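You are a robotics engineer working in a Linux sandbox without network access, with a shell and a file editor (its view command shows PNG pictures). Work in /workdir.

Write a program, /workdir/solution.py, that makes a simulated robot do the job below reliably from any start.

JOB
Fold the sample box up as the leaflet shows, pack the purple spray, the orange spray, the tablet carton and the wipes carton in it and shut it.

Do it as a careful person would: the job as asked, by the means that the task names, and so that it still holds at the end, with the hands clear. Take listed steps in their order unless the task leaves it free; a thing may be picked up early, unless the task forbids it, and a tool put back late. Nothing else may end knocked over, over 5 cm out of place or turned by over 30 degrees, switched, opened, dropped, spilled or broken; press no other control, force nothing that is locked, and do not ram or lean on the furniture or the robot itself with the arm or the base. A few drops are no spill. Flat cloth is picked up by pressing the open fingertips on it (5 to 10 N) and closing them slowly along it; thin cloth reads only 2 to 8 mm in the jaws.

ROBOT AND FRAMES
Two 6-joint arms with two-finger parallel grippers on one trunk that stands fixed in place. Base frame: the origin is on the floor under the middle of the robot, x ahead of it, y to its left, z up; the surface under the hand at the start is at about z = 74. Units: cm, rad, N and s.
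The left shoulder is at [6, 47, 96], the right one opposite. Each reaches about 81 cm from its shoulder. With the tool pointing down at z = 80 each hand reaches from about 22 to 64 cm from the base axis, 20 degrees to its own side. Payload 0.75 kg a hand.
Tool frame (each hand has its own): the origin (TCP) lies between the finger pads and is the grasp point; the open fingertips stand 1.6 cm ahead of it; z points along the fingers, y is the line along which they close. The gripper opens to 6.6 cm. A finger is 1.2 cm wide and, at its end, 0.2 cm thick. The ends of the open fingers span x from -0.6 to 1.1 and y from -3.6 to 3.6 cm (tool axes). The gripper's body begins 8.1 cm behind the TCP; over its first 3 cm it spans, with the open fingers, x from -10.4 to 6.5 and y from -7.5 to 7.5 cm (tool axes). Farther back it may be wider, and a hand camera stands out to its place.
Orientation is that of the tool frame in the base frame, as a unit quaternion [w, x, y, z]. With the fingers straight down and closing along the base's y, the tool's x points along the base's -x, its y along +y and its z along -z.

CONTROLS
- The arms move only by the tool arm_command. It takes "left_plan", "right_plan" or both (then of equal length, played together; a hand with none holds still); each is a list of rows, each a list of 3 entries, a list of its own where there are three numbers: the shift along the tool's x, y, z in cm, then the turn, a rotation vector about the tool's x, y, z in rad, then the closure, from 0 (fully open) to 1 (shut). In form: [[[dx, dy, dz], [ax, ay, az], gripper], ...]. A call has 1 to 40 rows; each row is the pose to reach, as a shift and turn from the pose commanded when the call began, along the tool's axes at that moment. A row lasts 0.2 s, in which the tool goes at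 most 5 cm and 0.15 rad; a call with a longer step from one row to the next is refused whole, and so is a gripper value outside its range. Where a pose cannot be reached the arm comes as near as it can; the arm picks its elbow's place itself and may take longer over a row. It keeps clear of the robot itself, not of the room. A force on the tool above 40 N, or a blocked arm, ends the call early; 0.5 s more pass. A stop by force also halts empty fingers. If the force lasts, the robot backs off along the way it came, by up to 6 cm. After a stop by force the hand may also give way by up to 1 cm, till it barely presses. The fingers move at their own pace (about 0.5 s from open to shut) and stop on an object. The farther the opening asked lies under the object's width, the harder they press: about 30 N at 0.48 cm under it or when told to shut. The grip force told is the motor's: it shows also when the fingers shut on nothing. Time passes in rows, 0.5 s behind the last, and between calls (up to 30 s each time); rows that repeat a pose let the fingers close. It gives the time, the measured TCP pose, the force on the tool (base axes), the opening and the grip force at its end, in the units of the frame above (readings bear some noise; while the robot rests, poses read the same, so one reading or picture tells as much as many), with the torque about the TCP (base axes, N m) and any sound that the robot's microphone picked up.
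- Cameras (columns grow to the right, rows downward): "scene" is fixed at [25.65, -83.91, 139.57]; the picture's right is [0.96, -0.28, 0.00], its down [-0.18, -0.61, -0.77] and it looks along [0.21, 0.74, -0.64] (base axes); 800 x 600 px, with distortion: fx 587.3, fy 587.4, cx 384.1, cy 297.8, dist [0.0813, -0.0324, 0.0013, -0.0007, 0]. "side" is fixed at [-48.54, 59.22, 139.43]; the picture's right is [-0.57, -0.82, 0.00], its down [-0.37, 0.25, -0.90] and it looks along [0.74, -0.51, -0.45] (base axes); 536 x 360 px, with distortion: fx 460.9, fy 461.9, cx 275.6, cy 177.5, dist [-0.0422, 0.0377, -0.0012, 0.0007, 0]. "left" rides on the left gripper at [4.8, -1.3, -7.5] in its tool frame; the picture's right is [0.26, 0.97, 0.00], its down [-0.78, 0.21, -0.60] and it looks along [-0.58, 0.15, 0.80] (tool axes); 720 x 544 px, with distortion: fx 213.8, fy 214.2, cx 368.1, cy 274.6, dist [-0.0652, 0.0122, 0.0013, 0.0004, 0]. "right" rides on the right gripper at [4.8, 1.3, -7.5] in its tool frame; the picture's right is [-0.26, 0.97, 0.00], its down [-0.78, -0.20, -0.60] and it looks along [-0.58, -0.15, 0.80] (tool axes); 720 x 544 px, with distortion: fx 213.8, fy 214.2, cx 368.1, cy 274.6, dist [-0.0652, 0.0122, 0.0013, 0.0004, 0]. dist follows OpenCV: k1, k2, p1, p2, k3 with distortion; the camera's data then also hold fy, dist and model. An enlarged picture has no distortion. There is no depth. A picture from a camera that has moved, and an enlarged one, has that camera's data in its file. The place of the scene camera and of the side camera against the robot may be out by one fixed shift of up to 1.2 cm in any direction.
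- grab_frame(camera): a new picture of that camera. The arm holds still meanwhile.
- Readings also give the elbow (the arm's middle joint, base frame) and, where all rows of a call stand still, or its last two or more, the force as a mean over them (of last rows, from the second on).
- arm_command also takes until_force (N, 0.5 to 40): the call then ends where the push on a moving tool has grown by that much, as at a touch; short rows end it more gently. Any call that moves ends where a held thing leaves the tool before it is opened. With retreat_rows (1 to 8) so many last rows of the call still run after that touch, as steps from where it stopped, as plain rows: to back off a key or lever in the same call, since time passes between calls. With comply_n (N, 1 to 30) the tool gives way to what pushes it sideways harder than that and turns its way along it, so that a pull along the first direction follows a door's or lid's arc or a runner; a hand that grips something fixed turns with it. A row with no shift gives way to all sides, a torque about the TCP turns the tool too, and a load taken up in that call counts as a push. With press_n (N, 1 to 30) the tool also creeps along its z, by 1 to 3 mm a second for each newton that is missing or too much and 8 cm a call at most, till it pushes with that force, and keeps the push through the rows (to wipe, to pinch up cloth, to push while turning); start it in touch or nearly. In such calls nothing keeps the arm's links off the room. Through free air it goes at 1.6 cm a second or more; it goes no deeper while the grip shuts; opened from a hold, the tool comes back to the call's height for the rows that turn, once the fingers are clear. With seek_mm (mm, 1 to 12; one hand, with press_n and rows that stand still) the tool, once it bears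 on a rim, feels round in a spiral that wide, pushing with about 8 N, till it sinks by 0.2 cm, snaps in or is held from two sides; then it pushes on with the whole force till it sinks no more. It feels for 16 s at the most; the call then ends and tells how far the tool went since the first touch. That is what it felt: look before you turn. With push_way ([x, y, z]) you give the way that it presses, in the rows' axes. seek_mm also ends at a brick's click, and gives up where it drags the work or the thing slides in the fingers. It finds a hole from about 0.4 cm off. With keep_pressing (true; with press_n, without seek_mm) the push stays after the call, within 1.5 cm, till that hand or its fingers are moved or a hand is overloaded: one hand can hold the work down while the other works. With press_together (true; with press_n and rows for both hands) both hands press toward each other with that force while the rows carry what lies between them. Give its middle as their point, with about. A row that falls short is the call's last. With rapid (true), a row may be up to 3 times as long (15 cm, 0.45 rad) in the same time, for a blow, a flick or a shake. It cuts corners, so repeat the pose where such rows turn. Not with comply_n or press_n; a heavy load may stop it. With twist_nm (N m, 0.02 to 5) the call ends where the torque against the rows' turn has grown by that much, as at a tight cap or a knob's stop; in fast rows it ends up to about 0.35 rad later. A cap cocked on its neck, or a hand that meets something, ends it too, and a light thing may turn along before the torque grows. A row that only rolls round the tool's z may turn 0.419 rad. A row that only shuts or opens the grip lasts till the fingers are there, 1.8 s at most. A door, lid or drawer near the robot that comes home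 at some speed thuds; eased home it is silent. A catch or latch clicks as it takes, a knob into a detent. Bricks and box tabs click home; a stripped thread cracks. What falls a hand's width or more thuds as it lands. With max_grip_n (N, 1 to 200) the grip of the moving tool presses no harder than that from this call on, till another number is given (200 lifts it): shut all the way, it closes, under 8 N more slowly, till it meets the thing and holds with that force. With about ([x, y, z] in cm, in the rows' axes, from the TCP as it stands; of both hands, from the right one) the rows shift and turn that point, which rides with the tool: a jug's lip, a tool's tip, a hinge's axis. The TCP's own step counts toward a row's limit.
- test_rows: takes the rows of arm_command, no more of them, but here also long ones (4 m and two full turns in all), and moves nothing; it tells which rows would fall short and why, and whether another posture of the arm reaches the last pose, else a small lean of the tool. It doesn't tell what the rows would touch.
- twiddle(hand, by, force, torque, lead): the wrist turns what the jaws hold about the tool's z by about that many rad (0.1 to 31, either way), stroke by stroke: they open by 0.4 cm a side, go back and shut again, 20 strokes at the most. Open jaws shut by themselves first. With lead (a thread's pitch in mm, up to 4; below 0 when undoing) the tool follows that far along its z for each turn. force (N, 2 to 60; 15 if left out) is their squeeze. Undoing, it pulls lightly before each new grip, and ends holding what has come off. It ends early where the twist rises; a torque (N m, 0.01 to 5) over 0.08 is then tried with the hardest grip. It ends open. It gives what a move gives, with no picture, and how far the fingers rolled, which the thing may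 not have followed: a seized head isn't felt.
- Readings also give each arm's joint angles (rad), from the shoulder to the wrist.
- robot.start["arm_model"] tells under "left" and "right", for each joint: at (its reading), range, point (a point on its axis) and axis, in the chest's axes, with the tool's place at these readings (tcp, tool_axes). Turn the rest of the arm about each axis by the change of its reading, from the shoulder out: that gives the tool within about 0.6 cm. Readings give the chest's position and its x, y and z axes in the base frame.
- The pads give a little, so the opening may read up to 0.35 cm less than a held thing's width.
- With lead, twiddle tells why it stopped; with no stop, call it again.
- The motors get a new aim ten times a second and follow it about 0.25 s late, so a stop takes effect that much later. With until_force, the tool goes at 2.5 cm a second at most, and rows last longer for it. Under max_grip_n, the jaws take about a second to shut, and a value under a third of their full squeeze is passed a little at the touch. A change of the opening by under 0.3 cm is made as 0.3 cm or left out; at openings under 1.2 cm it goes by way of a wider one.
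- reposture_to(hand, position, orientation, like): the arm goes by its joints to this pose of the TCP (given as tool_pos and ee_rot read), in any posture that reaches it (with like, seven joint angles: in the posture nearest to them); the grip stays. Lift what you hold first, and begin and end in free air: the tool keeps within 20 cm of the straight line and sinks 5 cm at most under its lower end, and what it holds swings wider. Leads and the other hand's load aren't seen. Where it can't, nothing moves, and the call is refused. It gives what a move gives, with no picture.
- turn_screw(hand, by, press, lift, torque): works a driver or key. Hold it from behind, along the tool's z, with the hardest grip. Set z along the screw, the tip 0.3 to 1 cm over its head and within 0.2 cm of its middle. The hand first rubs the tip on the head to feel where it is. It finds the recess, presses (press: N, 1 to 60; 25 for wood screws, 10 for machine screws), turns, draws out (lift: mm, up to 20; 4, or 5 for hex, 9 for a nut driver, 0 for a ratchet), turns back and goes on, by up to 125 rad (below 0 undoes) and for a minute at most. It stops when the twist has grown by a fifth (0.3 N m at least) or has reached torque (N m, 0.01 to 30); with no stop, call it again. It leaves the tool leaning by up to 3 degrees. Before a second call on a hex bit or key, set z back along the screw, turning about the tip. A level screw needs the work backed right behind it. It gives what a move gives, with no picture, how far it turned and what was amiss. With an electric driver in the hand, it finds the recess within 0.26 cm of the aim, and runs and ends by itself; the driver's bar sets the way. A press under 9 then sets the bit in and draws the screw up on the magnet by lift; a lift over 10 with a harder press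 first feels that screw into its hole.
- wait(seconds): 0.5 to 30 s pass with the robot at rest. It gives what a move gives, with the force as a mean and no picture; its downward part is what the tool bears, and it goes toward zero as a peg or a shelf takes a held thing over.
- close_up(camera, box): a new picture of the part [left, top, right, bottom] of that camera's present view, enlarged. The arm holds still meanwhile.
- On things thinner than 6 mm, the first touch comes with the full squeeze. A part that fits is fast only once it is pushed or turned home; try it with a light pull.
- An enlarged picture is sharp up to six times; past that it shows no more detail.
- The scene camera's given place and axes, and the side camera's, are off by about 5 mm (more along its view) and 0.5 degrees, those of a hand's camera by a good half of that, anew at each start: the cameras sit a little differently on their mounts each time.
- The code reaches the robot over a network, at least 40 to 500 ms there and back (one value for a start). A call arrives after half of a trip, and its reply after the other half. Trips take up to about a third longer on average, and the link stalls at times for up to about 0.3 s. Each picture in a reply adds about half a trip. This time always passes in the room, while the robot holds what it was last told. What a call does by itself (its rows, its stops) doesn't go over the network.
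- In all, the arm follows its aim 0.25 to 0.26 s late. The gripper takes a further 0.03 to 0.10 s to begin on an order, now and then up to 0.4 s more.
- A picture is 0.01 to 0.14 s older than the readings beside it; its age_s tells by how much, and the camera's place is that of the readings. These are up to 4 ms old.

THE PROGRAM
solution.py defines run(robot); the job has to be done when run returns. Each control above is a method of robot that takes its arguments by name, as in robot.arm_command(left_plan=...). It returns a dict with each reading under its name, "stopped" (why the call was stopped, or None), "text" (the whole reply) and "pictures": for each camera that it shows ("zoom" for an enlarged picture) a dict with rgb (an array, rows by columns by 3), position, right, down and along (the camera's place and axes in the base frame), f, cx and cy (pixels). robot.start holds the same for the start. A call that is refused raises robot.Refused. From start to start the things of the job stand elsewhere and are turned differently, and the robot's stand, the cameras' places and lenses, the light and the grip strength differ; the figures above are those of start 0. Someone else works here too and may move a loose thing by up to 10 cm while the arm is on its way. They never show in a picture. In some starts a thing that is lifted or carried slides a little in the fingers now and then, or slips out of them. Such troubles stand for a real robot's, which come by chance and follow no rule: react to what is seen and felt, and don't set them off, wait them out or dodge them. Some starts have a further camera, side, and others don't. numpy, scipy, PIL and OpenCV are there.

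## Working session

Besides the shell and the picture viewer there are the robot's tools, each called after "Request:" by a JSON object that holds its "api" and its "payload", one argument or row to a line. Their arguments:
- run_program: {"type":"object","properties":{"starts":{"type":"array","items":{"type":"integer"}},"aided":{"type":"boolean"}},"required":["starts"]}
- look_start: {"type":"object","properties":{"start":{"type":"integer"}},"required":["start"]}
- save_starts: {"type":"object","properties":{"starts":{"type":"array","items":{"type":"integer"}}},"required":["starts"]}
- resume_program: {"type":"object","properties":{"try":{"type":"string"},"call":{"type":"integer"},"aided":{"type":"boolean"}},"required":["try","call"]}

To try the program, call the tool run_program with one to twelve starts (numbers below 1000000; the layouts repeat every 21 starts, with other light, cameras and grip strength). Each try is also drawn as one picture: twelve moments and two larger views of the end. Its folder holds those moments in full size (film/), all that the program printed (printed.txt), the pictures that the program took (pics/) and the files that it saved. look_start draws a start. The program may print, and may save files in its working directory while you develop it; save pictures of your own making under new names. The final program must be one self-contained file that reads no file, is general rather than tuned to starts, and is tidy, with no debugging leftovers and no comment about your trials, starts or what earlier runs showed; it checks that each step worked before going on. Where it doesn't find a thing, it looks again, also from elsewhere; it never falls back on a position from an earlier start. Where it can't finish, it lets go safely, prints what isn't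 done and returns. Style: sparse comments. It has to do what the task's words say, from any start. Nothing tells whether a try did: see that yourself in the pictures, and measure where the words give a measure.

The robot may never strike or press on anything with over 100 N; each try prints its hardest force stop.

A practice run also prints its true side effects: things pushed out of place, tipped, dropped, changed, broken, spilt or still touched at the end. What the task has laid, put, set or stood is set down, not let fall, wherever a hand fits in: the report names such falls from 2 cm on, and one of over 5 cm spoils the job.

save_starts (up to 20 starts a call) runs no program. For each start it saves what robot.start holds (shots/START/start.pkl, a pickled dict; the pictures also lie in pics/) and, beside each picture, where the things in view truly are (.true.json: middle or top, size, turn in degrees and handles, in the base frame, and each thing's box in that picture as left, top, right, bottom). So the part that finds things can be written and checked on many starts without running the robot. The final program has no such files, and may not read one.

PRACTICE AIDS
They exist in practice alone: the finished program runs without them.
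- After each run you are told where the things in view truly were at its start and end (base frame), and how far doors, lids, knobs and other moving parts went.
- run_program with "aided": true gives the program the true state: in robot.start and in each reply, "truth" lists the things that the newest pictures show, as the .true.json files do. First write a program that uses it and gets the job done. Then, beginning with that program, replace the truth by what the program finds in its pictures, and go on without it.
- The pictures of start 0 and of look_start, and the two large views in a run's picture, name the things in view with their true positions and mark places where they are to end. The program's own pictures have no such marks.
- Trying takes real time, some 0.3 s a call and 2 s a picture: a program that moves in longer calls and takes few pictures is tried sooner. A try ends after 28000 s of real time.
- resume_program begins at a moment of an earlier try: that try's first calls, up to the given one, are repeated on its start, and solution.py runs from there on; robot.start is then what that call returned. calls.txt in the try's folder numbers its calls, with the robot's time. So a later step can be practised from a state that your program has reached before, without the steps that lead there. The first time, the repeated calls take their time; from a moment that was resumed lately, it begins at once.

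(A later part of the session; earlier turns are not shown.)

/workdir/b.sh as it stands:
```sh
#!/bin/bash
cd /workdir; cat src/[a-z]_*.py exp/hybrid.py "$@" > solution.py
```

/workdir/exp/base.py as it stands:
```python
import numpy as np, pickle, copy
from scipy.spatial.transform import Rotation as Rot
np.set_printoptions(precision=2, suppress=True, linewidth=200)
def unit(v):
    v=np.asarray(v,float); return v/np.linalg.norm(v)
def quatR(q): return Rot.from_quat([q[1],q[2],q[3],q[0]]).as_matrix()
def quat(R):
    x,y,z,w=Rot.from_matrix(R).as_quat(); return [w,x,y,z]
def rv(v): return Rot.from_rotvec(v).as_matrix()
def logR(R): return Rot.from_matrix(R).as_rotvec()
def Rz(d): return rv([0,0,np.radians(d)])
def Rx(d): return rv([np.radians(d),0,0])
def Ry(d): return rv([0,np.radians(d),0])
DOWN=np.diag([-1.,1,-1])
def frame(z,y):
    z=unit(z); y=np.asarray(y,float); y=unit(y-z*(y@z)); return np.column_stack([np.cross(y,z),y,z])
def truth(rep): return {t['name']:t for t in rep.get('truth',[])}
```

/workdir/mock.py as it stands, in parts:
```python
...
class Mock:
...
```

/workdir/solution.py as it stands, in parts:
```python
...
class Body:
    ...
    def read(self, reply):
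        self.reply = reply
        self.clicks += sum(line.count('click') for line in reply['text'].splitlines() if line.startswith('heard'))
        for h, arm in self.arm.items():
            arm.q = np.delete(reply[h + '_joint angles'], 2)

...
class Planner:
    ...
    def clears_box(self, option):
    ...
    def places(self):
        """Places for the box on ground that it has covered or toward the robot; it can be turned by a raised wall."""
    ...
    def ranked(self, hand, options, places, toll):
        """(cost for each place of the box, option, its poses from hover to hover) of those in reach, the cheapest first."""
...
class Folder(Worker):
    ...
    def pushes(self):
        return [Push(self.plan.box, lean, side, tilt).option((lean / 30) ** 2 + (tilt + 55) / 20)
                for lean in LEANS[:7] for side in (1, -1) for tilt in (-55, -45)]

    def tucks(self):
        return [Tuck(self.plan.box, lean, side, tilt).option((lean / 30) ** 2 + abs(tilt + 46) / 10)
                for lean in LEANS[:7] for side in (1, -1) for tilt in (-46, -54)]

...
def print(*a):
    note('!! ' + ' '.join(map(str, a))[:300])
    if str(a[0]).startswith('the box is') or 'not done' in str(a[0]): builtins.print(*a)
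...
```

```bash
cd /workdir && cat src/j_fold.py src/k_pack.py src/l_job.py
```

```text
# ---------------------------------------------------------------- folding

SIDES, FORE_EARS, REAR_EARS, WINGS = [[name + '+', name + '-'] for name in ('side', 'fore ear', 'rear ear', 'wing')]


class Folder(Worker):
    def angle(self, *names):
        return sum(self.plan.box.angles[name] for name in names)

    def stroke(self, name, spots, goal):
        """Roll a flap toward the angle goal, as far as one stroke goes."""
        def options():
            strokes = [Stroke(self.plan.box, [name], goal, along) for along in spots]
            return [stroke.option(0.1 * rank + (lean / (12 if stroke.flat else 30)) ** 2, lean, side)
                    for rank, stroke in enumerate(strokes) for lean in LEANS for side in (1, -1)]

        hand, option, *_ = self.prepare(options)
        stroke, go = Stroke(self.plan.box, [name], goal, *option.args), self.plan.go
        peak = self.plan.peak(hand, self.plan.box.poses([stroke.pressed(*key) for key in stroke.course]))
        stroke.extra = np.clip(33 - self.plan.caution - peak, -5, 6)
        wide = stroke.pose(stroke.LEVEL, OPEN)
        near = wide if stroke.flat else stroke.pose(stroke.LEVEL, stroke.course[0][2] + 0.2)
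        ears = [ear for ear in CREASES if PANELS[ear].parent == name and stroke.bent > 135]
        self.worked = [name] + ears
        note(f'stroke {hand} {name} {option.args} plan {stroke.bent:.0f} peak {peak:.0f}') #DEBUG
        self.press(hand, near, PIN_FORCE + stroke.extra, None if stroke.flat else wide)
        # as the jaws close about their middle, the pin takes the card along
        stroke.foot = stroke.foot + stroke.out * (near.w - stroke.course[0][2]) / 2
        if stroke.flat:
            biting = [(0, stroke.LEVEL + more, stroke.course[0][2]) for more in (0, 0, 0, 0.5, 1.0, 1.6, 2.4)]
            grip = 46 / stroke.lengths[0] + min(len(self.plan.failed), 4)
            go(hand, [stroke.pressed(*key)._replace(w=4.6) for key in biting + stroke.course[2:]], max_grip_n=grip)
        else:
            early = [stroke.pressed(*key, 0.6) for key in stroke.course if key[0] - key[1] < 70]
            late = [stroke.pressed(*key, 0.2) for key in stroke.course[len(early):]]
            for poses, grip in ((early[:1] * 3 + early, 5.5), (late, 28)):
                if poses:
                    go(hand, poses, max_grip_n=grip)
        note(f'  op {self.body.opening(hand)}({stroke.course[-1][2]:.2f}) {self.body.squeeze(hand):.0f}N', [name]) #DEBUG
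        self.body.arm[hand].want = self.body.arm[hand].want._replace(w=self.body.opening(hand))
        go(hand, stroke.way_out(self.body.opening(hand)), max_grip_n=200)
        self.let_up(hand)
        self.see(hand, {name: max(rest_of(stroke.bent), stroke.start)})
        if self.angle(name) < min(stroke.start + 3, 7):
            self.plan.failed.append(self.chosen)
        return stroke.bent

    def crease(self, name, low, high, bend, most):
        """Bend a crease again and again, but no farther than most, till it rests between low and high degrees."""
        wanted, self.plan.failed, utmost = (low + high) / 2, [], 0
        goal = min(wanted / SET + YIELD, most - 6)
        for _ in range(12):
            if self.angle(name) >= low or utmost == 2:
                break
            if (self.attempt(bend, goal) or 0) > goal - 3:
                utmost += goal == most
                goal = min(goal + (wanted - self.angle(name)) / SET, most)
        if self.angle(name) < low - 15:
            raise Trouble(f'the {name} does not stay up')

    def raise_flap(self, name, spots, low, high):
        self.crease(name, low, high, lambda goal: self.stroke(name, spots, goal), 171)

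    def sweep_ear(self, ear, goal):
        """One hand holds the floor down; the other's shut fingers take the ear round."""
        def sweep(R, count):
            box = self.plan.box
            angles = np.linspace(box.angles[ear], goal, count)
            return [ear_pose(box, ear, angles[0], R, 0.9)] + [ear_pose(box, ear, a, R) for a in angles[1:]], angles

        def options():
            found = []
            for lean, R in attitudes((0, 18, 32)):
                poses, angles = sweep(R, 4)
                found.append(Option((lean / 30) ** 2, poses, [{ear: a} for a in angles], [ear, PANELS[ear].parent], None, R))
            return found

        end = PANELS[ear].out[1]
        spots = [(0, -end * 4), (-np.sign(PANELS[ear].hinge[0]) * 4, -end * 3), (0, -end * 7), (0, 0)]
        choice = self.prepare(options, HANDS, lambda: floor_holds(spots))
        self.worked = [PANELS[ear].parent, ear]
        note(f'sweep {choice.hand} {ear} plan {goal:.0f}') #DEBUG
        self.hold_down(choice)
        poses, angles = sweep(choice.option.args, 16)
        self.come_down(choice.hand, poses[0])
        self.plan.go(choice.hand, poses, step=1.0)
        note('  bent', self.worked) #DEBUG
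        self.plan.go(choice.hand, [a for a, angle in zip(poses, angles) if angle > rest_of(goal) - 25][::-1], step=1.5)
        self.let_up(choice.hand)
        self.let_up(other(choice.hand))
        self.see(choice.hand, {ear: rest_of(goal)})
        return goal

    def fold_ear(self, ear, low=85):
        self.crease(ear, low, 108, lambda goal: self.sweep_ear(ear, goal), 183)

    def straighten(self, side):
        """Pinch a side wall upright."""
        hand, option, *_ = self.prepare(lambda: wall_grips(side[-1], 3))
        grip, self.worked = option.poses[0], [side]
        note(f'straighten {hand} {side}') #DEBUG
        self.come_down(hand, grip)
        self.plan.go(hand, [grip, grip._replace(w=0.0), grip._replace(w=0.0), grip], max_grip_n=200)
        self.let_up(hand)
        self.see(hand, {side: 89})

    def prise_front(self):
        """One hand lifts the box by a side wall, so that the other gets a finger under the front flap."""
        def options():
            return [Prise(along * sign, lean, side).option((lean / 30) ** 2 + (8 - along) / 3, mark)
                    for mark, sign in (('+', 1), ('-', -1)) for along in (8.0, 2.5) for lean in LEANS[:7] for side in (1, -1)]

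        choice = self.prepare(options, HANDS, lambda: wall_grips('+-', 0))
        hand, holder, poses, go = choice.hand, other(choice.hand), choice.option.args.poses, self.plan.go
        self.worked = ['front'] + SIDES
        note(f'prise {hand} {choice.hold.team} {choice.option.args.along} {choice.option.args.lean}') #DEBUG
        self.come_down(hand, poses[0])
        go(hand, poses[:1])
        grip = choice.hold.poses[0]
        self.come_down(holder, grip)
        shut = grip._replace(w=0.0)
        go(holder, [grip, shut, shut, shifted(shut, UP * 2.8)], step=1.0, max_grip_n=200)
        go(hand, poses[1:2], step=0.7)
        go(holder, [shut, shut._replace(push=-UP * 14)], step=1.0)
        note('  down', FRONT_CHAIN + SIDES) #DEBUG
        go(hand, poses[2:], step=1.0)
        note('  up', FRONT_CHAIN + SIDES + FORE_EARS) #DEBUG
        go(hand, poses[-2:4:-1] + [shifted(poses[5], EY * 2.5)], step=1.5)
        self.let_up(hand)
        go(holder, [shut, grip, grip])
        self.let_up(holder)
        self.see(hand, {'front': rest_of(58)})

    def roll_front(self):
        """Take the front wall up and the inner wall over, and press it down till its tabs click."""
        def options():
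            return [Roll(self.plan.box, 0, lean, side).option((lean / 30) ** 2) for lean in LEANS for side in (1, -1)]

        choice = self.prepare(options, HANDS, lambda: floor_holds([(0, -3), (0, -5.5), (4, -3), (-4, -3)]))
        hand, chosen, go, clicks = choice.hand, choice.option.args, self.plan.go, self.body.clicks
        roll = Roll(self.plan.box, chosen.along, chosen.lean, chosen.side)
        self.worked = FRONT_CHAIN + SIDES + FORE_EARS
        note(f'roll {hand} {chosen.lean}') #DEBUG
        self.hold_down(choice, PIN_FORCE)
        self.come_down(hand, roll.poses[0])
        for first in range(2, len(roll.poses), 5):
            go(hand, roll.poses[first:first + 5], step=1.0, max_grip_n=30)
            note(f'  op {self.body.opening(hand)} {self.body.squeeze(hand):.0f}N', self.worked) #DEBUG
        pinch = roll.poses[-1]._replace(w=0.3)
        go(hand, [pinch] * 3)
        go(hand, [pinch] * 3, max_grip_n=10)
        for force, depth in ((13, 0), (18, 0.3), (22, 0.7), (22, 1.2)):
            go(hand, [shifted(pinch, -UP * depth)._replace(push=-UP * force)] * 2)
            note(f'  seat op {self.body.opening(hand)} clicks {self.body.clicks}', FRONT_CHAIN) #DEBUG
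            if self.body.clicks >= clicks + 2:
                self.worked = []
                self.plan.box = self.plan.box.folded({**LOCKED, **dict.fromkeys(SIDES + FORE_EARS, 90.0)})
                break
        go(hand, [shifted(pinch, -UP * depth)._replace(w=2.4)] * 2, max_grip_n=200)
        self.let_up(hand)
        self.let_up(other(hand))
        self.see(hand, {'front': 50, 'rim': 54, 'inner': 59} if self.worked else {})

    def close_front(self):
        for side in SIDES:
            if self.angle(side) < 86:
                self.attempt(self.straighten, side)
        if self.angle('front') < 12:
            self.prise_front()
        else:
            self.roll_front()

    def lift_lid(self):
        """Bend the back wall's crease, so that it is the first to give when the lid is pushed."""
        def options():
            return [Lift(self.plan.box, mark, side, top, top - less).option((90 - top) / 10 + (top - less) / 30)
                    for mark, side, top, less in itertools.product('+-', (1, -1), (88, 78, 68), (62, 54, 46))]

        def holds():
            return [hold._replace(team=top) for top in (88, 78, 68)
                    for hold in floor_holds([(0, -2), (-5, -1), (5, -1), (-5.5, 2), (5.5, 2)], [{}, {'back': top, 'lid': 5}, {}])]

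        choice = self.prepare(options, HANDS, holds)
        hand, go = choice.hand, self.plan.go
        lift, self.worked = Lift(self.plan.box, *choice.option.args), ['back', 'lid']
        note(f'lift {hand} {lift.args}') #DEBUG
        self.hold_down(choice)
        grip = shifted(lift.poses[0], 0)
        self.come_down(hand, grip._replace(w=2.5))
        go(hand, [grip._replace(w=2.5)] + [grip] * 5, max_grip_n=12)
        go(hand, lift.poses, step=1.5)
        note(f'  top op {self.body.opening(hand)}', self.worked + WINGS + REAR_EARS) #DEBUG
        loose = shifted(lift.poses[10], 0)._replace(w=2.5)
        go(hand, lift.poses[:9:-1], step=1.5)
        go(hand, [loose, loose, shifted(loose, -loose.R[:, 2] * 4)], step=1.5, max_grip_n=200)
        self.plan.box = self.plan.box.folded({'back': rest_of(lift.args[2]) - 15})
        self.let_up(hand)
        self.let_up(other(hand))
        self.see(hand)

    def pushes(self):
        return [Push(self.plan.box, lean, side, tilt).option((lean / 30) ** 2 + (tilt + 55) / 20)
                for lean in LEANS[:7] for side in (1, -1) for tilt in (-55, -45)]

    def tucks(self):
        return [Tuck(self.plan.box, lean, side, tilt).option((lean / 30) ** 2 + abs(tilt + 46) / 10)
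                for lean in LEANS[:7] for side in (1, -1) for tilt in (-46, -54)]

    def place_for_shutting(self):
        """Move the box, while it is empty, to where its lid can be shut."""
        self.eyes.watch_goods()
        self.plan.barred = []
        for _ in range(4):
            place = self.plan.choose(self.pushes(), ['right'], self.tucks()).place
            if place is self.plan.box:
                break
            self.drag(place)
        return True

    def push_lid(self):
        """The right hand takes the lid over and then backs the box; the left one tucks the flap in and presses the lid home."""
        choice = self.prepare(self.pushes, ['right'], self.tucks)
        go, chosen, tuck, poses = self.plan.go, choice.option.args, choice.hold.args, self.plan.box.poses
        push, self.worked = Push(self.plan.box, chosen.lean, chosen.side, chosen.tilt), ['back', 'lid', 'flap']
        note(f'push {chosen.lean} {chosen.tilt} {tuck.lean} {tuck.tilt}', self.worked + WINGS + REAR_EARS) #DEBUG
        self.hold_down(choice)
        self.come_down('right', push.first)
        go('right', push.sweep(push.start, Push.AJAR), step=1.5)
        note('  ajar', self.worked + WINGS) #DEBUG
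        go('left', [shifted(tuck.rim, UP * 0.4), shifted(tuck.rim, [0, 3.5, 2.0]), tuck.ready])
        self.plan.nudge['left'] = 0.0
        go('left', tuck.catch, step=1.0)
        go('right', [push.place((-5.0, 12.0), -32, 0.0), push.behind(1.5, 8.0), push.behind(1.5), push.behind(0.3)], step=1.5)
        note('  caught', self.worked) #DEBUG
        trim = np.zeros(3)
        for keys in (tuck.keys[1:3], tuck.keys[3:]):
            way = [tuck.pose(*key) for key in keys]
            for _ in range(3):
                self.body.move({'left': poses([pose._replace(p=pose.p + trim) for pose in way]),
                                'right': poses([push.behind(0.15, force=3.5)])}, step=0.5)
                way = way[-1:]
                short = np.minimum(way[0].p - self.plan.box.local(self.body.pose('left').p), 0) * [0, 1, 1]
                note(f'  tuck {short}', self.worked) #DEBUG
                if short.min() > -0.25:
                    break
                trim = trim + 0.7 * short
        self.body.move({'left': poses([tuck.on_lid(total, 4) for total in (169, 171, 174)]), 'right': poses([push.behind(0.3)])}, step=0.5)
        note('  rolled', self.worked) #DEBUG
        go('left', [tuck.on_lid(180, 7)], step=1.0)
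        go('left', [tuck.on_lid(182, 12)] * 2)
        note('  pressed', self.worked + WINGS) #DEBUG
        go('right', [push.behind(2.0), push.behind(4.0, 14.0)])
        go('left', [tuck.on_lid(180), tuck.on_lid(180, gap=7)], step=1.0)
        self.plan.box = self.plan.box.folded({**lid_state(180), 'flap': 86})
        for hand in HANDS:
            self.plan.park(hand)
        self.body.read(self.body.robot.wait(seconds=10))
        self.worked = ['lid']
        self.see('left')

    def fold(self):
        """The leaflet's steps up to the open box."""
        for side in SIDES:
            self.raise_flap(side, (0, 3, -3, 5.5, -5.5), 87, 101)
        for ear in FORE_EARS + REAR_EARS:
            self.fold_ear(ear)
        if not self.until(lambda: self.angle('front') > 84 and self.angle('rim', 'inner') > 168, self.close_front, 7):
            raise Trouble('the front wall does not lock')
        for wing in WINGS:
            self.raise_flap(wing, (0, 2, -2), 86, 98)
        # a flap that springs back this far rubs on the front wall, which is what keeps the lid shut
        self.raise_flap('flap', (0, 3, -3), 54, 68)
        self.until(lambda: self.angle('back') > 14, self.lift_lid, 3)
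        if not any(self.attempt(self.place_for_shutting) for _ in range(3)):
            raise Trouble('the box cannot be put where its lid can be shut')

    def shut(self):
        if not self.until(lambda: self.angle('back', 'lid') > 175, self.push_lid, 5):
            raise Trouble('the lid does not stay shut')


# ---------------------------------------------------------------- packing

Grip = namedtuple('Grip', 'flip lean along')
WALLS = ['floor'] + SIDES + FORE_EARS + REAR_EARS + FRONT_CHAIN
WIDER = 0.55


class Packer(Worker):
    def __init__(self, eyes):
        super().__init__(eyes)
        self.held = None

    def stowed(self, item, spare=0.0):
        """Whether it lies in the box, clear of where the lid's wings and flap go."""
        X, Y, _ = self.plan.box.local(item.points()).T
        return np.abs(X).max() < 8.7 - spare and Y.min() > -8.3 + spare and Y.max() < (5.6 if item.round else 6.5) - spare / 2

    def neighbours(self, kind):
        """Points of the other goods, in the box's frame."""
        items = {**self.plan.goods, **self.plan.packed}
        return self.plan.box.local(np.vstack([NOTHING] + [item.points() for item in items.values() if item.kind != kind]))

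    def slots(self, kind):
        """(cost, item) for free places in the box: sprays across its back, cartons before them."""
        box, taken = self.plan.box, cKDTree(np.vstack([self.neighbours(kind), UP * 99]))
        if Item(kind, 0, 0, 0).round:
            places = [(0.8 * (y + 5.6) + 0.1 * abs(x), x, y, yaw)
                      for x, y, yaw in itertools.product((0, -1.4, 1.4), np.arange(-5.6, 3.5, 0.4), (0, 180))]
        else:
            places = [(0.4 * (3 - y) + 0.4 * abs(abs(x) - 3.7), x, y, yaw)
                      for x, y, yaw in itertools.product((-4.8, -3.7, 0, 3.7, 4.8), np.arange(3, -5, -0.4), range(0, 360, 90))]
        slots = [(cost, Item(kind, *box.world((x, y, 0))[:2], box.yaw + yaw)) for cost, x, y, yaw in sorted(places)]
        return [(cost, item) for cost, item in slots if self.stowed(item, 0.9) and taken.query(box.local(item.points()))[0].min() > 0.4]

    def stopovers(self, kind):
        """(cost, item) for free places on the table, from where a thing can be taken with a better grip."""
        box = self.plan.box
        taken = cKDTree(np.vstack([self.neighbours(kind), box.points(), box.local(np.vstack(list(self.eyes.rest.values())))])[:, :2])
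        return [(20 + 0.1 * abs(x - 42), Item(kind, x, y, yaw)) for x, y in itertools.product(range(38, 57, 3), range(-6, 22, 3))
                if taken.query(box.local((x, y, 0))[:2])[0] > 6.5 for yaw in range(0, 360, 30)]

    def priced(self, cost, poses, around, least=0.05, **more):
        """An option for poses that are given in the room, if the fingers stay clear of the points around."""
        poses = [self.plan.box.local_pose(pose) for pose in poses]
        gap = hand_gap(poses[-1], around[np.linalg.norm(around - poses[-1].p, axis=1) < 18])
        return [Option(cost + 4 * max(0.55 - gap, 0), poses, [{}] * len(poses), WALLS, **more)] * bool(gap > least)

    def surroundings(self, kind):
        walls = self.plan.box.points(WALLS[1:])
        return np.vstack([self.neighbours(kind), walls])

    def best(self, hand, options, far=WORK_X):
        """(cost, option) for the cheapest of the options that the hand can do."""
        plan = self.plan
        for cost, option, poses in plan.ranked(hand, options, [plan.box], 0):
            if plan.clears_box(option) and all(plan.in_room(hand_corners(pose), far) for pose in plan.box.poses(poses)):
                return cost[0], option
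        return np.inf, None

    def placing(self, hand, grip, slots, around):
        """(cost, option) for the best way to set down what is held with that grip."""
        options, tried = [], {}
        for cost, item in slots:
            if tried.setdefault(item.yaw, 0) < 8:
                found = self.priced(cost, [item.grasp(*grip, WIDER)], around, args=item)
                options, tried[item.yaw] = options + found, tried[item.yaw] + len(found)
        return self.best(hand, options)

    @staticmethod
    def approach(item, grip, roll):
        """The pose from which the thing is looked at and the one, with open fingers, in which it is taken."""
        pose = item.grasp(*grip, 2.2, roll)
        return [lifted(shifted(pose, -pose.R[:, 2] * 8), TABLE + 6), pose]

    def picking(self, item):
        """The hand, and the option for it, with which a thing is best taken and then set down."""
        around, slots, found = self.surroundings(item.kind), self.slots(item.kind), []
        far = max(WORK_X, item.points()[:, 0].max() + 1.5)
        for hand, flip, lean, along in itertools.product(HANDS, (1, -1), LEANS + (46, -46), (0,) if item.round else (0, -1.4, 1.4)):
            grip, options = Grip(flip, lean, along), []
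            for roll in (0,) if item.round else (0, 12, -12):
                way = self.approach(item, grip, roll)
                options += self.priced((lean / 35) ** 2 + abs(along) / 2 + abs(roll) / 4, way, around, args=(grip, roll))
            cost, option = self.best(hand, options, far)
            found += [(cost, hand, option)] * bool(option)
        best = (np.inf, None, None)
        for cost, hand, option in sorted(found, key=lambda entry: entry[0]):
            if cost < best[0]:
                cost += min(self.placing(hand, option.args[0], slots, around)[0], 20)
                best = min(best, (cost, hand, option), key=lambda entry: entry[0])
        if not best[2]:
            raise Trouble(f'no hand can take the {item.kind.name}')
        return best[1:]

    @staticmethod
    def near(item, seen, distance):
        """seen, turned like item, if it is as good as the same."""
        if seen:
            turned = wrap(seen.yaw - item.yaw, 360 if item.round else 180)
            if np.hypot(seen.x - item.x, seen.y - item.y) < distance and abs(turned) < 14:
                return seen._replace(yaw=item.yaw + turned)

    def pick(self, kind):
        plan, go, local = self.plan, self.plan.go, self.plan.box.local_pose
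        self.eyes.watch_goods()
        seen = self.eyes.locate(kind, HANDS[0])
        for _ in range(4):
            item = plan.goods[kind] = seen
            hand, option = self.picking(item)
            self.chosen = (hand, option.poses[0].R)
            plan.park(other(hand))
            plan.come_over(hand, option.poses[0])
            go(hand, option.poses[:1], 3.0)
            seen = spot([self.eyes.view(hand)], kind)
            note(f'pick {hand} {kind.name} {option.args}', item=seen or item) #DEBUG
            if item := self.near(item, seen, 1.5):
                break
            seen = seen or self.eyes.locate(kind, hand)
        else:
            raise Trouble(f'the {kind.name} does not stay where it is')
        grip, roll = option.args
        above, pose = map(local, self.approach(item, grip, roll))
        self.body.arm[hand].trail = []
        go(hand, [above, shifted(pose, -pose.R[:, 2] * 2.5), pose], 1.5)
        seen = spot([self.eyes.view(hand)], kind)
        note(f'  between {bool(seen)}', item=seen or item) #DEBUG
        if not self.near(item, seen, 1.2):
            raise Stopped(f'the {kind.name} is not between the fingers')
        self.feel(hand, [shifted(pose, -UP * 0.85)])
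        go(hand, [pose] * 2 + [pose._replace(w=0.0)] * 6, max_grip_n=kind.squeeze)
        note(f'  gripped {self.body.opening(hand)} {self.body.squeeze(hand)}N', item=item) #DEBUG
        if not self.has(hand, kind):
            go(hand, [pose] * 3)
            raise Stopped(f'the {kind.name} is not in the grip')
        taken = plan.box.poses([pose])[0]
        self.held, self.body.load[hand] = (hand, kind, grip), (item.points() - taken.p) @ taken.R
        del plan.goods[kind]
        self.body.arm[hand].trail = []
        go(hand, [shifted(pose, UP * 1.5)], 0.7)
        go(hand, [lifted(above, plan.clear_height())], 2.0)
        self.body.arm[hand].trail = []

    def has(self, hand, kind):
        return abs(self.body.opening(hand) - kind.size[1]) < 0.8

    def forget_load(self):
        self.held, self.body.load = None, {}

    def put(self, in_box=True):
        plan, (hand, kind, grip) = self.plan, self.held
        around = self.surroundings(kind)
        option = self.placing(hand, grip, self.slots(kind) * in_box, around)[1] or self.placing(hand, grip, self.stopovers(kind), around)[1]
        if not option:
            raise Trouble(f'there is no place for the {kind.name}')
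        pose, self.chosen = option.poses[0], (hand, option.poses[0].R)
        plan.come_over(hand, pose)
        self.see(hand)
        plan.come_over(hand, pose)
        note(f'put {plan.box.local(option.args.origin)} {wrap(option.args.yaw - plan.box.yaw):.0f} cost {option.cost:.1f} op {self.body.opening(hand)}', item=option.args) #DEBUG
        self.come_down(hand, pose)
        plan.go(hand, [pose, pose._replace(push=-UP * 4)], step=0.4)
        note(f'  down {self.body.pose(hand).p[2] - self.body.arm[hand].want.p[2]:.2f} op {self.body.opening(hand)}', item=option.args) #DEBUG
        if self.body.pose(hand).p[2] - self.body.arm[hand].want.p[2] > 1.5:
            raise Stopped(f'the {kind.name} has come down on something')
        self.forget_load()
        pose = pose._replace(w=self.body.opening(hand) + WIDER + 0.15)
        self.body.arm[hand].want = self.body.arm[hand].want._replace(w=pose.w)
        plan.go(hand, [pose._replace(push=-UP * 2)] * 4 + [pose, shifted(pose, UP * 3)], step=0.8)
        plan.go(hand, [lifted(pose, 9.0)._replace(w=OPEN)], 3.0, max_grip_n=200)
        self.body.arm[hand].trail = []

    def check(self, kind, hand):
        """Look where a thing lies; tells whether it is packed."""
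        item = self.eyes.locate(kind, hand)
        self.plan.packed.pop(kind, None)
        self.plan.goods.pop(kind, None)
        (self.plan.packed if self.stowed(item) else self.plan.goods)[kind] = item
        note(f'  check {kind.name} {self.stowed(item)} {self.plan.box.local(item.origin)} {wrap(item.yaw - self.plan.box.yaw):.0f}', item=item) #DEBUG
        return kind in self.plan.packed

    def pack_one(self, kind):
        self.plan.failed = []
        for _ in range(12):
            if self.held and not self.has(*self.held[:2]):
                print(f'the {kind.name} has slipped out of the fingers')
                self.forget_load()
            elif self.held:
                self.attempt(self.put)
            elif self.check(kind, self.chosen[0]):
                return
            else:
                self.attempt(self.pick, kind)
        raise Trouble(f'the {kind.name} is not packed')

    def pack(self):
        for kind in KINDS * 2:
            self.pack_one(kind)


# ---------------------------------------------------------------- the job

def give_up(packer):
    """Set down what is held and take both hands off the work."""
    try:
        if packer.held and packer.has(*packer.held[:2]):
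            packer.put(in_box=False)
        for hand in HANDS if packer.plan.box else ():
            packer.get_clear(hand)
            packer.plan.park(hand)
    except Trouble as why:
        print(why)


def run(robot):
    eyes = Eyes(Planner(Body(robot)))
    folder, packer = Folder(eyes), Packer(eyes)
    steps = [('finding the box', eyes.survey), ('folding it', folder.fold), ('packing it', packer.pack), ('shutting it', folder.shut)]
    for index, (_, step) in enumerate(steps):
        try:
            step()
        except Trouble as why:
            print(f"{why}; not done: {', '.join(name for name, _ in steps[index:])}")
            return give_up(packer)
    print('the box is folded, packed and shut')
```

```bash
cd /workdir && cat exp/hybrid.py mock.py
```

```text
# ================= debugging harness (truth-checked vision, logging, dumps)
import pickle, time, builtins
TRUE = {'front': 'front wall', 'rim': 'wall top', 'inner': 'inner wall', 'back': 'back wall', 'lid': 'lid', 'flap': 'lid flap'}
for m, sd in (('+', 'left'), ('-', 'right')):
    TRUE.update({'side' + m: sd + ' side', 'fore ear' + m: sd + ' front ear', 'rear ear' + m: sd + ' back ear', 'wing' + m: sd + ' lid wing'})
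np.set_printoptions(precision=2, suppress=True, linewidth=200)
ALL_VIEWS, OVERRIDE = True, True
class Spy:
    def __init__(s, robot):
        s.robot, s.start, s.Refused, s.T, s.t, s.n = robot, robot.start, robot.Refused, {}, 0, 0
        s.mock = type(robot).__name__ == 'Mock'; s.take(robot.start)
    def take(s, r):
        s.T.update({t['name']: t for t in r.get('truth', [])}); s.t = r.get('time_s', s.t)
        for p in r.get('pictures', {}).values(): p['call'] = s.n
    def __getattr__(s, name):
        def call(**k):
            s.n += 1; r = getattr(s.robot, name)(**k); s.take(r); return r
        return call
def true_box():
    T = SPY.T
    if 'sample box' not in T: return None
    return Box(*T['sample box']['centre'][:2], wrap(T['sample box']['yaw'] - 180), {k: T.get('sample box ' + n, {'now': 0})['now'] for k, n in ((k, TRUE[k]) for k in CREASES)})
def true_item(kind):
    g = SPY.T.get(kind.name)
    return g and Item(kind, *g['centre'][:2], g['yaw'] + 90 * bool(kind.grasp))
def brief(box, names=None):
    return f'({box.x:.1f},{box.y:.1f},{box.yaw:.0f}) ' + ' '.join(f'{k}={v:.0f}' for k, v in box.angles.items() if (k in names if names is not None else abs(v) > 1))
def note(text, names=None, item=None):
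    if names is not None and true_box(): text += ' | ' + brief(true_box(), names)
    if item and true_item(item.kind):
        g = true_item(item.kind); text += f" | err {item.x - g.x:.1f},{item.y - g.y:.1f},{wrap(item.yaw - g.yaw, 360 if g.round else 180):.0f} true {g.x:.1f},{g.y:.1f},{SPY.T[g.kind.name]['centre'][2]},{g.yaw:.0f} tilt {SPY.T[g.kind.name]['tilt']}"
    with open('log.txt', 'a') as f: f.write(f'{SPY.n:4d} {SPY.t:4.0f} {text}\n')
def print(*a):
    note('!! ' + ' '.join(map(str, a))[:300])
    if str(a[0]).startswith('the box is') or 'not done' in str(a[0]): builtins.print(*a)
def dump(what):
    with open('dump.pkl', 'ab') as f: pickle.dump(what, f)
def recipe(v):
    return dict(v.recipe, slack=v.slack)
PlainEyes = Eyes
class Eyes(PlainEyes):
    def view(self, camera, picture=None):
        picture = picture or self.robot.grab_frame(camera=camera)['pictures'][camera]
        v = super().view(camera, picture)
        v.recipe = dict(camera=camera, call=picture.get('call'), white=self.white[camera], R=v.R, t=v.t, parts=self.robot_parts(camera), q=camera in HANDS and self.body.arm[camera].q)
        return v
    def debug(self, what):
        if true_box():
            note(f'home {brief(self.plan.box)}', [])
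    def survey(self):
        if SPY.mock:
            self.plan.home = self.plan.box = true_box(); self.plan.table_edge = SPY.robot.edge
            for h in HANDS:
                self.plan.park(h)
                for pose in self.lookouts(h, 11): self.visit(h, pose)
                self.plan.park(h)
            return
        super().survey()
        def tell():
            note(f'surveyed {brief(self.plan.box)} {self.plan.box.yaw:.2f} edge {self.plan.table_edge} fixed {list(self.fixed)} n {[self.sighted(h) for h in HANDS]} misfit {np.sqrt((self.misfit[39:] ** 2).mean()):.2f}', [])
            for h in HANDS: note(f'   {h} {self.errors[h] * np.repeat([57.3, 57.3, 1, 57.3, 1, 57.3], 3)}')
        tell()
        dump(dict(what='survey', errors=dict(self.errors), fixed=self.fixed, home=vars(self.plan.home), edge=self.plan.table_edge, sightings=[tuple(s) for s in self.sightings], truth=true_box() and vars(true_box())))
    def look(self, hand, changed=()):
        if SPY.mock:
            if 'front' in changed and 'rim' in changed: self.plan.box = self.plan.box.folded(LOCKED)
            return
        guess, cache, source = self.plan.box, [], PlainEyes.views(self, hand)
        def views(hand):
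            for v in source:
                cache.append(v); yield v
        self.views, t0, lost = views, time.process_time(), False
        try: super().look(hand, changed)
        except Trouble:
            lost = True
            if not (OVERRIDE and true_box()): raise
        used = len(cache)
        while ALL_VIEWS and changed and len(cache) < len(self.fixed) + 2: cache.append(next(source))
        got, true = self.plan.box, true_box()
        dump(dict(what='look', guess=(guess.x, guess.y, guess.yaw, guess.angles), true=true and (true.x, true.y, true.yaw, true.angles), changed=list(changed), views=[recipe(v) for v in cache], used=used))
        if not true: return note(f'   look {used} {brief(got, changed)}')
        err = np.array([got.x - true.x, got.y - true.y, got.yaw - true.yaw]) - self.bias
        off = {n: round(got.angles[n] - true.angles[n]) for n in CREASES if abs(got.angles[n] - true.angles[n]) > 4}
        bad = lost or np.abs(err[:2]).max() > 0.5 or abs(err[2]) > 2
        if changed or bad or off: note(f'   look {used} {"BAD " * bool(bad)}{"LOST " * lost}{err} {off or ""}', changed)
        if OVERRIDE and bad: self.plan.box = Box(*(np.array([true.x, true.y, true.yaw]) + self.bias), got.angles)
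        if OVERRIDE: self.plan.box = self.plan.box.folded({n: true.angles[n] for n, e in off.items() if abs(e) > 6 + 4 * (n not in changed)})
    def bias(self):
        home, true = self.plan.home, self.true_home
        return np.array([home.x - true.x, home.y - true.y, home.yaw - true.yaw])
    def __init__(self, planner):
        super().__init__(planner); self.true_home = true_box()
plain_spot, plain_run = spot, run
def spot(views, kind):
    if SPY.mock: return SPY.robot.items.setdefault(kind, true_item(kind))
    item = plain_spot(views, kind)
    dump(dict(what='spot', kind=kind.name, got=item and tuple(item[1:]), true=SPY.T.get(kind.name), views=[recipe(v) for v in views]))
    return item
def run(robot):
    global SPY
    SPY = Spy(robot)
    if SPY.mock:
        plain_put, plain_forget = Packer.placing, Packer.forget_load
        def placing(self, *a):
            r = plain_put(self, *a); self.slot = r[1] and r[1].args; return r
        def forget(self):
            robot.items[self.held[1]] = self.slot; plain_forget(self)
        Packer.placing, Packer.forget_load, Packer.has = placing, forget, lambda *a: True
        Eyes.view = lambda *a: None
    plain_run(SPY)
"""kinematics-only stand-in to catch crashes and reach errors: python3 mock.py START [start.pkl]"""
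import sys,json,runpy,os,pickle
exec(open('/workdir/exp/base.py').read()); exec(open('/workdir/exp/kin.py').read())
class Mock:
    class Refused(Exception): pass
    def __init__(s,n):
        s.start=pickle.load(open(f'/workdir/shots/{n}/start.pkl','rb')); T={}
        for c in ['scene','left','right','side']:
            for t in json.load(open(f'/workdir/shots/{n}/pics/000_{c}.true.json'))['things']: T[t['name']]=t
        s.items={}; s.edge=[25,24,30,29,27.5,28.5,30,25,27.5,20.5,23.5,24,23,24,24,18,30,25,28.5,23.5][n]; s.start['truth']=list(T.values()); s.T=[]; s.t=0; s.K={h:Kin(h) for h in('left','right')}; s.calls=0
        s.cmd={h:(np.array(s.start[h+'_tool_pos']),DOWN) for h in s.K}; s.q={h:joints(s.start,h) for h in s.K}; s.g={h:0 for h in s.K}
    def rep(s):
        s.calls+=1; r={'stopped':None,'text':'time','time_s':round(s.t,1),'truth':s.T,'pictures':{}}
        for h in s.K:
            q=s.q[h].copy(); q[1]+=0.018; p,R=s.K[h].fk(q)
            r.update({h+'_tool_pos':p.tolist(),h+'_ee_rot':quat(R),h+'_joint angles':np.insert(q,2,0).tolist(),h+'_force':[0,0,0],h+'_ft_torque':[0,0,0],h+'_opening':6.6*(1-s.g[h]),h+'_finger_force':0})
        return r
    def arm_command(s,left_plan=None,right_plan=None,**k):
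        for h,P in(('left',left_plan),('right',right_plan)):
            if not P: continue
            assert 1<=len(P)<=40; p0,R0=s.cmd[h]; pp,RR=p0,R0
            for d,a,g in P:
                p,R=p0+R0@d,R0@rv(a); assert 0<=g<=1
                if np.linalg.norm(p-pp)>5 or np.linalg.norm(logR(RR.T@R))>.15: raise s.Refused(f'step {np.linalg.norm(p-pp)} {np.linalg.norm(logR(RR.T@R))}')
                q=s.K[h].ik(p,R,s.q[h]); assert q is not None,(h,p); s.q[h]=q; pp,RR=p,R; s.g[h]=g
            s.cmd[h]=(p,R); n=len(P)
        s.t+=n*.2+1; return s.rep()
    def reposture_to(s,hand,position,orientation,like=None):
        s.cmd[hand]=(np.array(position),quatR(orientation)); s.q[hand]=s.K[hand].ik(*s.cmd[hand]); assert s.q[hand] is not None; s.t+=2; return s.rep()
    def test_rows(s,**k): return {'text':'ok'}
    def wait(s,seconds): s.t+=seconds; return s.rep()
    def grab_frame(s,camera): return {'pictures':{camera:s.start['pictures'][camera]},'truth':s.T}
    def close_up(s,camera,box): return {'pictures':{'zoom':s.start['pictures'][camera]},'truth':s.T}
if __name__=='__main__':
    m=Mock(int(sys.argv[1])); d='/tmp/mk/'+sys.argv[1]; os.makedirs(d,exist_ok=True); os.chdir(d); os.system('rm -f log.txt dump.pkl')
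    runpy.run_path('/workdir/solution.py')['run'](m); print('mock ok',m.t,m.calls)
```

```bash
cd /workdir && ./b.sh && time python3 mock.py 9; cat /tmp/mk/9/log.txt | cut -c1-160 | tail -30
```

```text
the box cannot be put where its lid can be shut; not done: folding it, packing it, shutting it
mock ok 1067.5999999999997 437
 549  778   op 3.393387441316531(3.99) 0N | (38.3,-8.9,-4) wing+=0
 559  791 stroke right wing+ (0, -12, -1) plan 159 peak 26
 563  796    miss right -1.53
 569  807   op 0.8227297213786695(1.02) 0N | (38.3,-8.9,-4) wing+=0
 585  828  drag right to (42.3,-2.9,-12) | (38.3,-8.9,-4) side+=0 side-=0
 591  836 stroke right wing- (2, 0, 1) plan 52 peak 33
 595  840    miss right -1.24
 599  847   op 4.6(5.47) 0N | (38.3,-8.9,-4) wing-=0
 609  859 stroke right wing- (0, 12, 1) plan 89 peak 33
 613  863    miss right -0.87
 617  870   op 3.393387441316531(3.99) 0N | (38.3,-8.9,-4) wing-=0
 629  888 stroke right wing- (0, 0, -1) plan 159 peak 33
 633  892    miss right -0.87
 639  903   op 0.8227297213786695(1.02) 0N | (38.3,-8.9,-4) wing-=0
 649  917 stroke right flap (0, 0, -1) plan 51 peak 33
 653  921    miss right -1.21
 657  928   op 4.6(5.50) 0N | (38.3,-8.9,-4) flap=0
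 667  940 stroke right flap (-3, 0, -1) plan 90 peak 33
 671  943    miss right -0.97
 675  951   op 3.39024835898543(3.99) 0N | (38.3,-8.9,-4) flap=0
 685  963 stroke right flap (0, -12, -1) plan 113 peak 33
 689  967    miss right -0.91
 695  976   op 2.601892148118828(2.80) 0N | (38.3,-8.9,-4) flap=0
 711 1000 lift right ('-', 1, 68, 14)
 715 1004    miss left -1.90
 723 1014   top op 0.0 | (38.3,-8.9,-4) back=-0 lid=0 rear ear+=0 rear ear-=0 wing+=0 wing-=0
 731 1024 !! no hand can get there
 737 1030 !! no hand can get there
 743 1037 !! no hand can get there
 749 1044 !! the box cannot be put where its lid can be shut; not done: folding it, packing it, shutting it
real	0m18.946s
user	0m18.053s
sys	0m0.189s
```

```bash
cd /workdir && cat > tmp/dbg1.py <<'EOF'
import sys, runpy, os
sys.argv=['x','9']
exec(open('/workdir/mock.py').read().split("if __name__")[0])
os.chdir('/tmp/mk/9')
G=runpy.run_path('/workdir/solution.py')
G=G['run'].__globals__
F=G['Folder']; old=F.place_for_shutting
def dbg(self):
    plan=self.plan
    print(G['brief'](plan.box), plan.table_edge, plan.platform)
    pl=plan.places(); print(len(pl), 'places', min(b.x for b in pl), max(b.x for b in pl), min(b.y for b in pl), max(b.y for b in pl))
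    pu,tu=self.pushes(), self.tucks()
    a=plan.ranked('right',pu,pl,0); b=plan.ranked('left',tu,pl,0)
    print(len(a),len(b))
    for c,o,p in a[:6]: k=c.argmin(); print('push',c.min(), G['brief'](pl[k],[]), o.args.lean,o.args.side,o.args.tilt, plan.clears_box(o), np.isfinite(c).sum())
    for c,o,p in b[:6]: k=c.argmin(); print('tuck',c.min(), G['brief'](pl[k],[]), o.args.lean,o.args.side,o.args.tilt, plan.clears_box(o), np.isfinite(c).sum())
    import pickle
    raise SystemExit
F.place_for_shutting=dbg
G['run'](Mock(9))
EOF
python3 tmp/dbg1.py
```

```text
(42.3,-2.9,-12) front=90 rim=79 inner=100 back=18 flap=61 side+=93 side-=93 fore ear+=96 fore ear-=96 rear ear+=96 rear ear-=96 wing+=90 wing-=90 20.5 18.5
293 places 28.299999999999997 48.3 -14.9 3.0999999999999996
24 18
push 0.0 (28.3,-14.9,12)  0 -1 -55 False 205
push 3.7463775663554745e-05 (28.3,-14.9,24)  0 1 -55 False 29
push 0.16000000000000003 (30.3,-14.9,24)  12 1 -55 False 44
push 0.16000000000000003 (28.3,-14.9,24)  12 -1 -55 False 118
push 0.16000000000000003 (28.3,-14.9,0)  -12 -1 -55 False 218
push 0.40071496951274643 (28.3,-14.9,24)  -12 1 -55 False 13
tuck 0.0 (28.3,-2.9,-12)  0 1 -46 True 62
tuck 0.16000000000000003 (28.3,-2.9,0)  12 1 -46 True 55
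tuck 0.16000000000000003 (32.3,-2.9,-24)  -12 1 -46 True 54
tuck 0.6400000000000001 (28.3,-2.9,12)  24 1 -46 True 46
tuck 0.6400000000000001 (38.3,-5.9,-36)  -24 1 -46 True 35
tuck 0.8 (28.3,-2.9,-12)  0 1 -54 True 64
```

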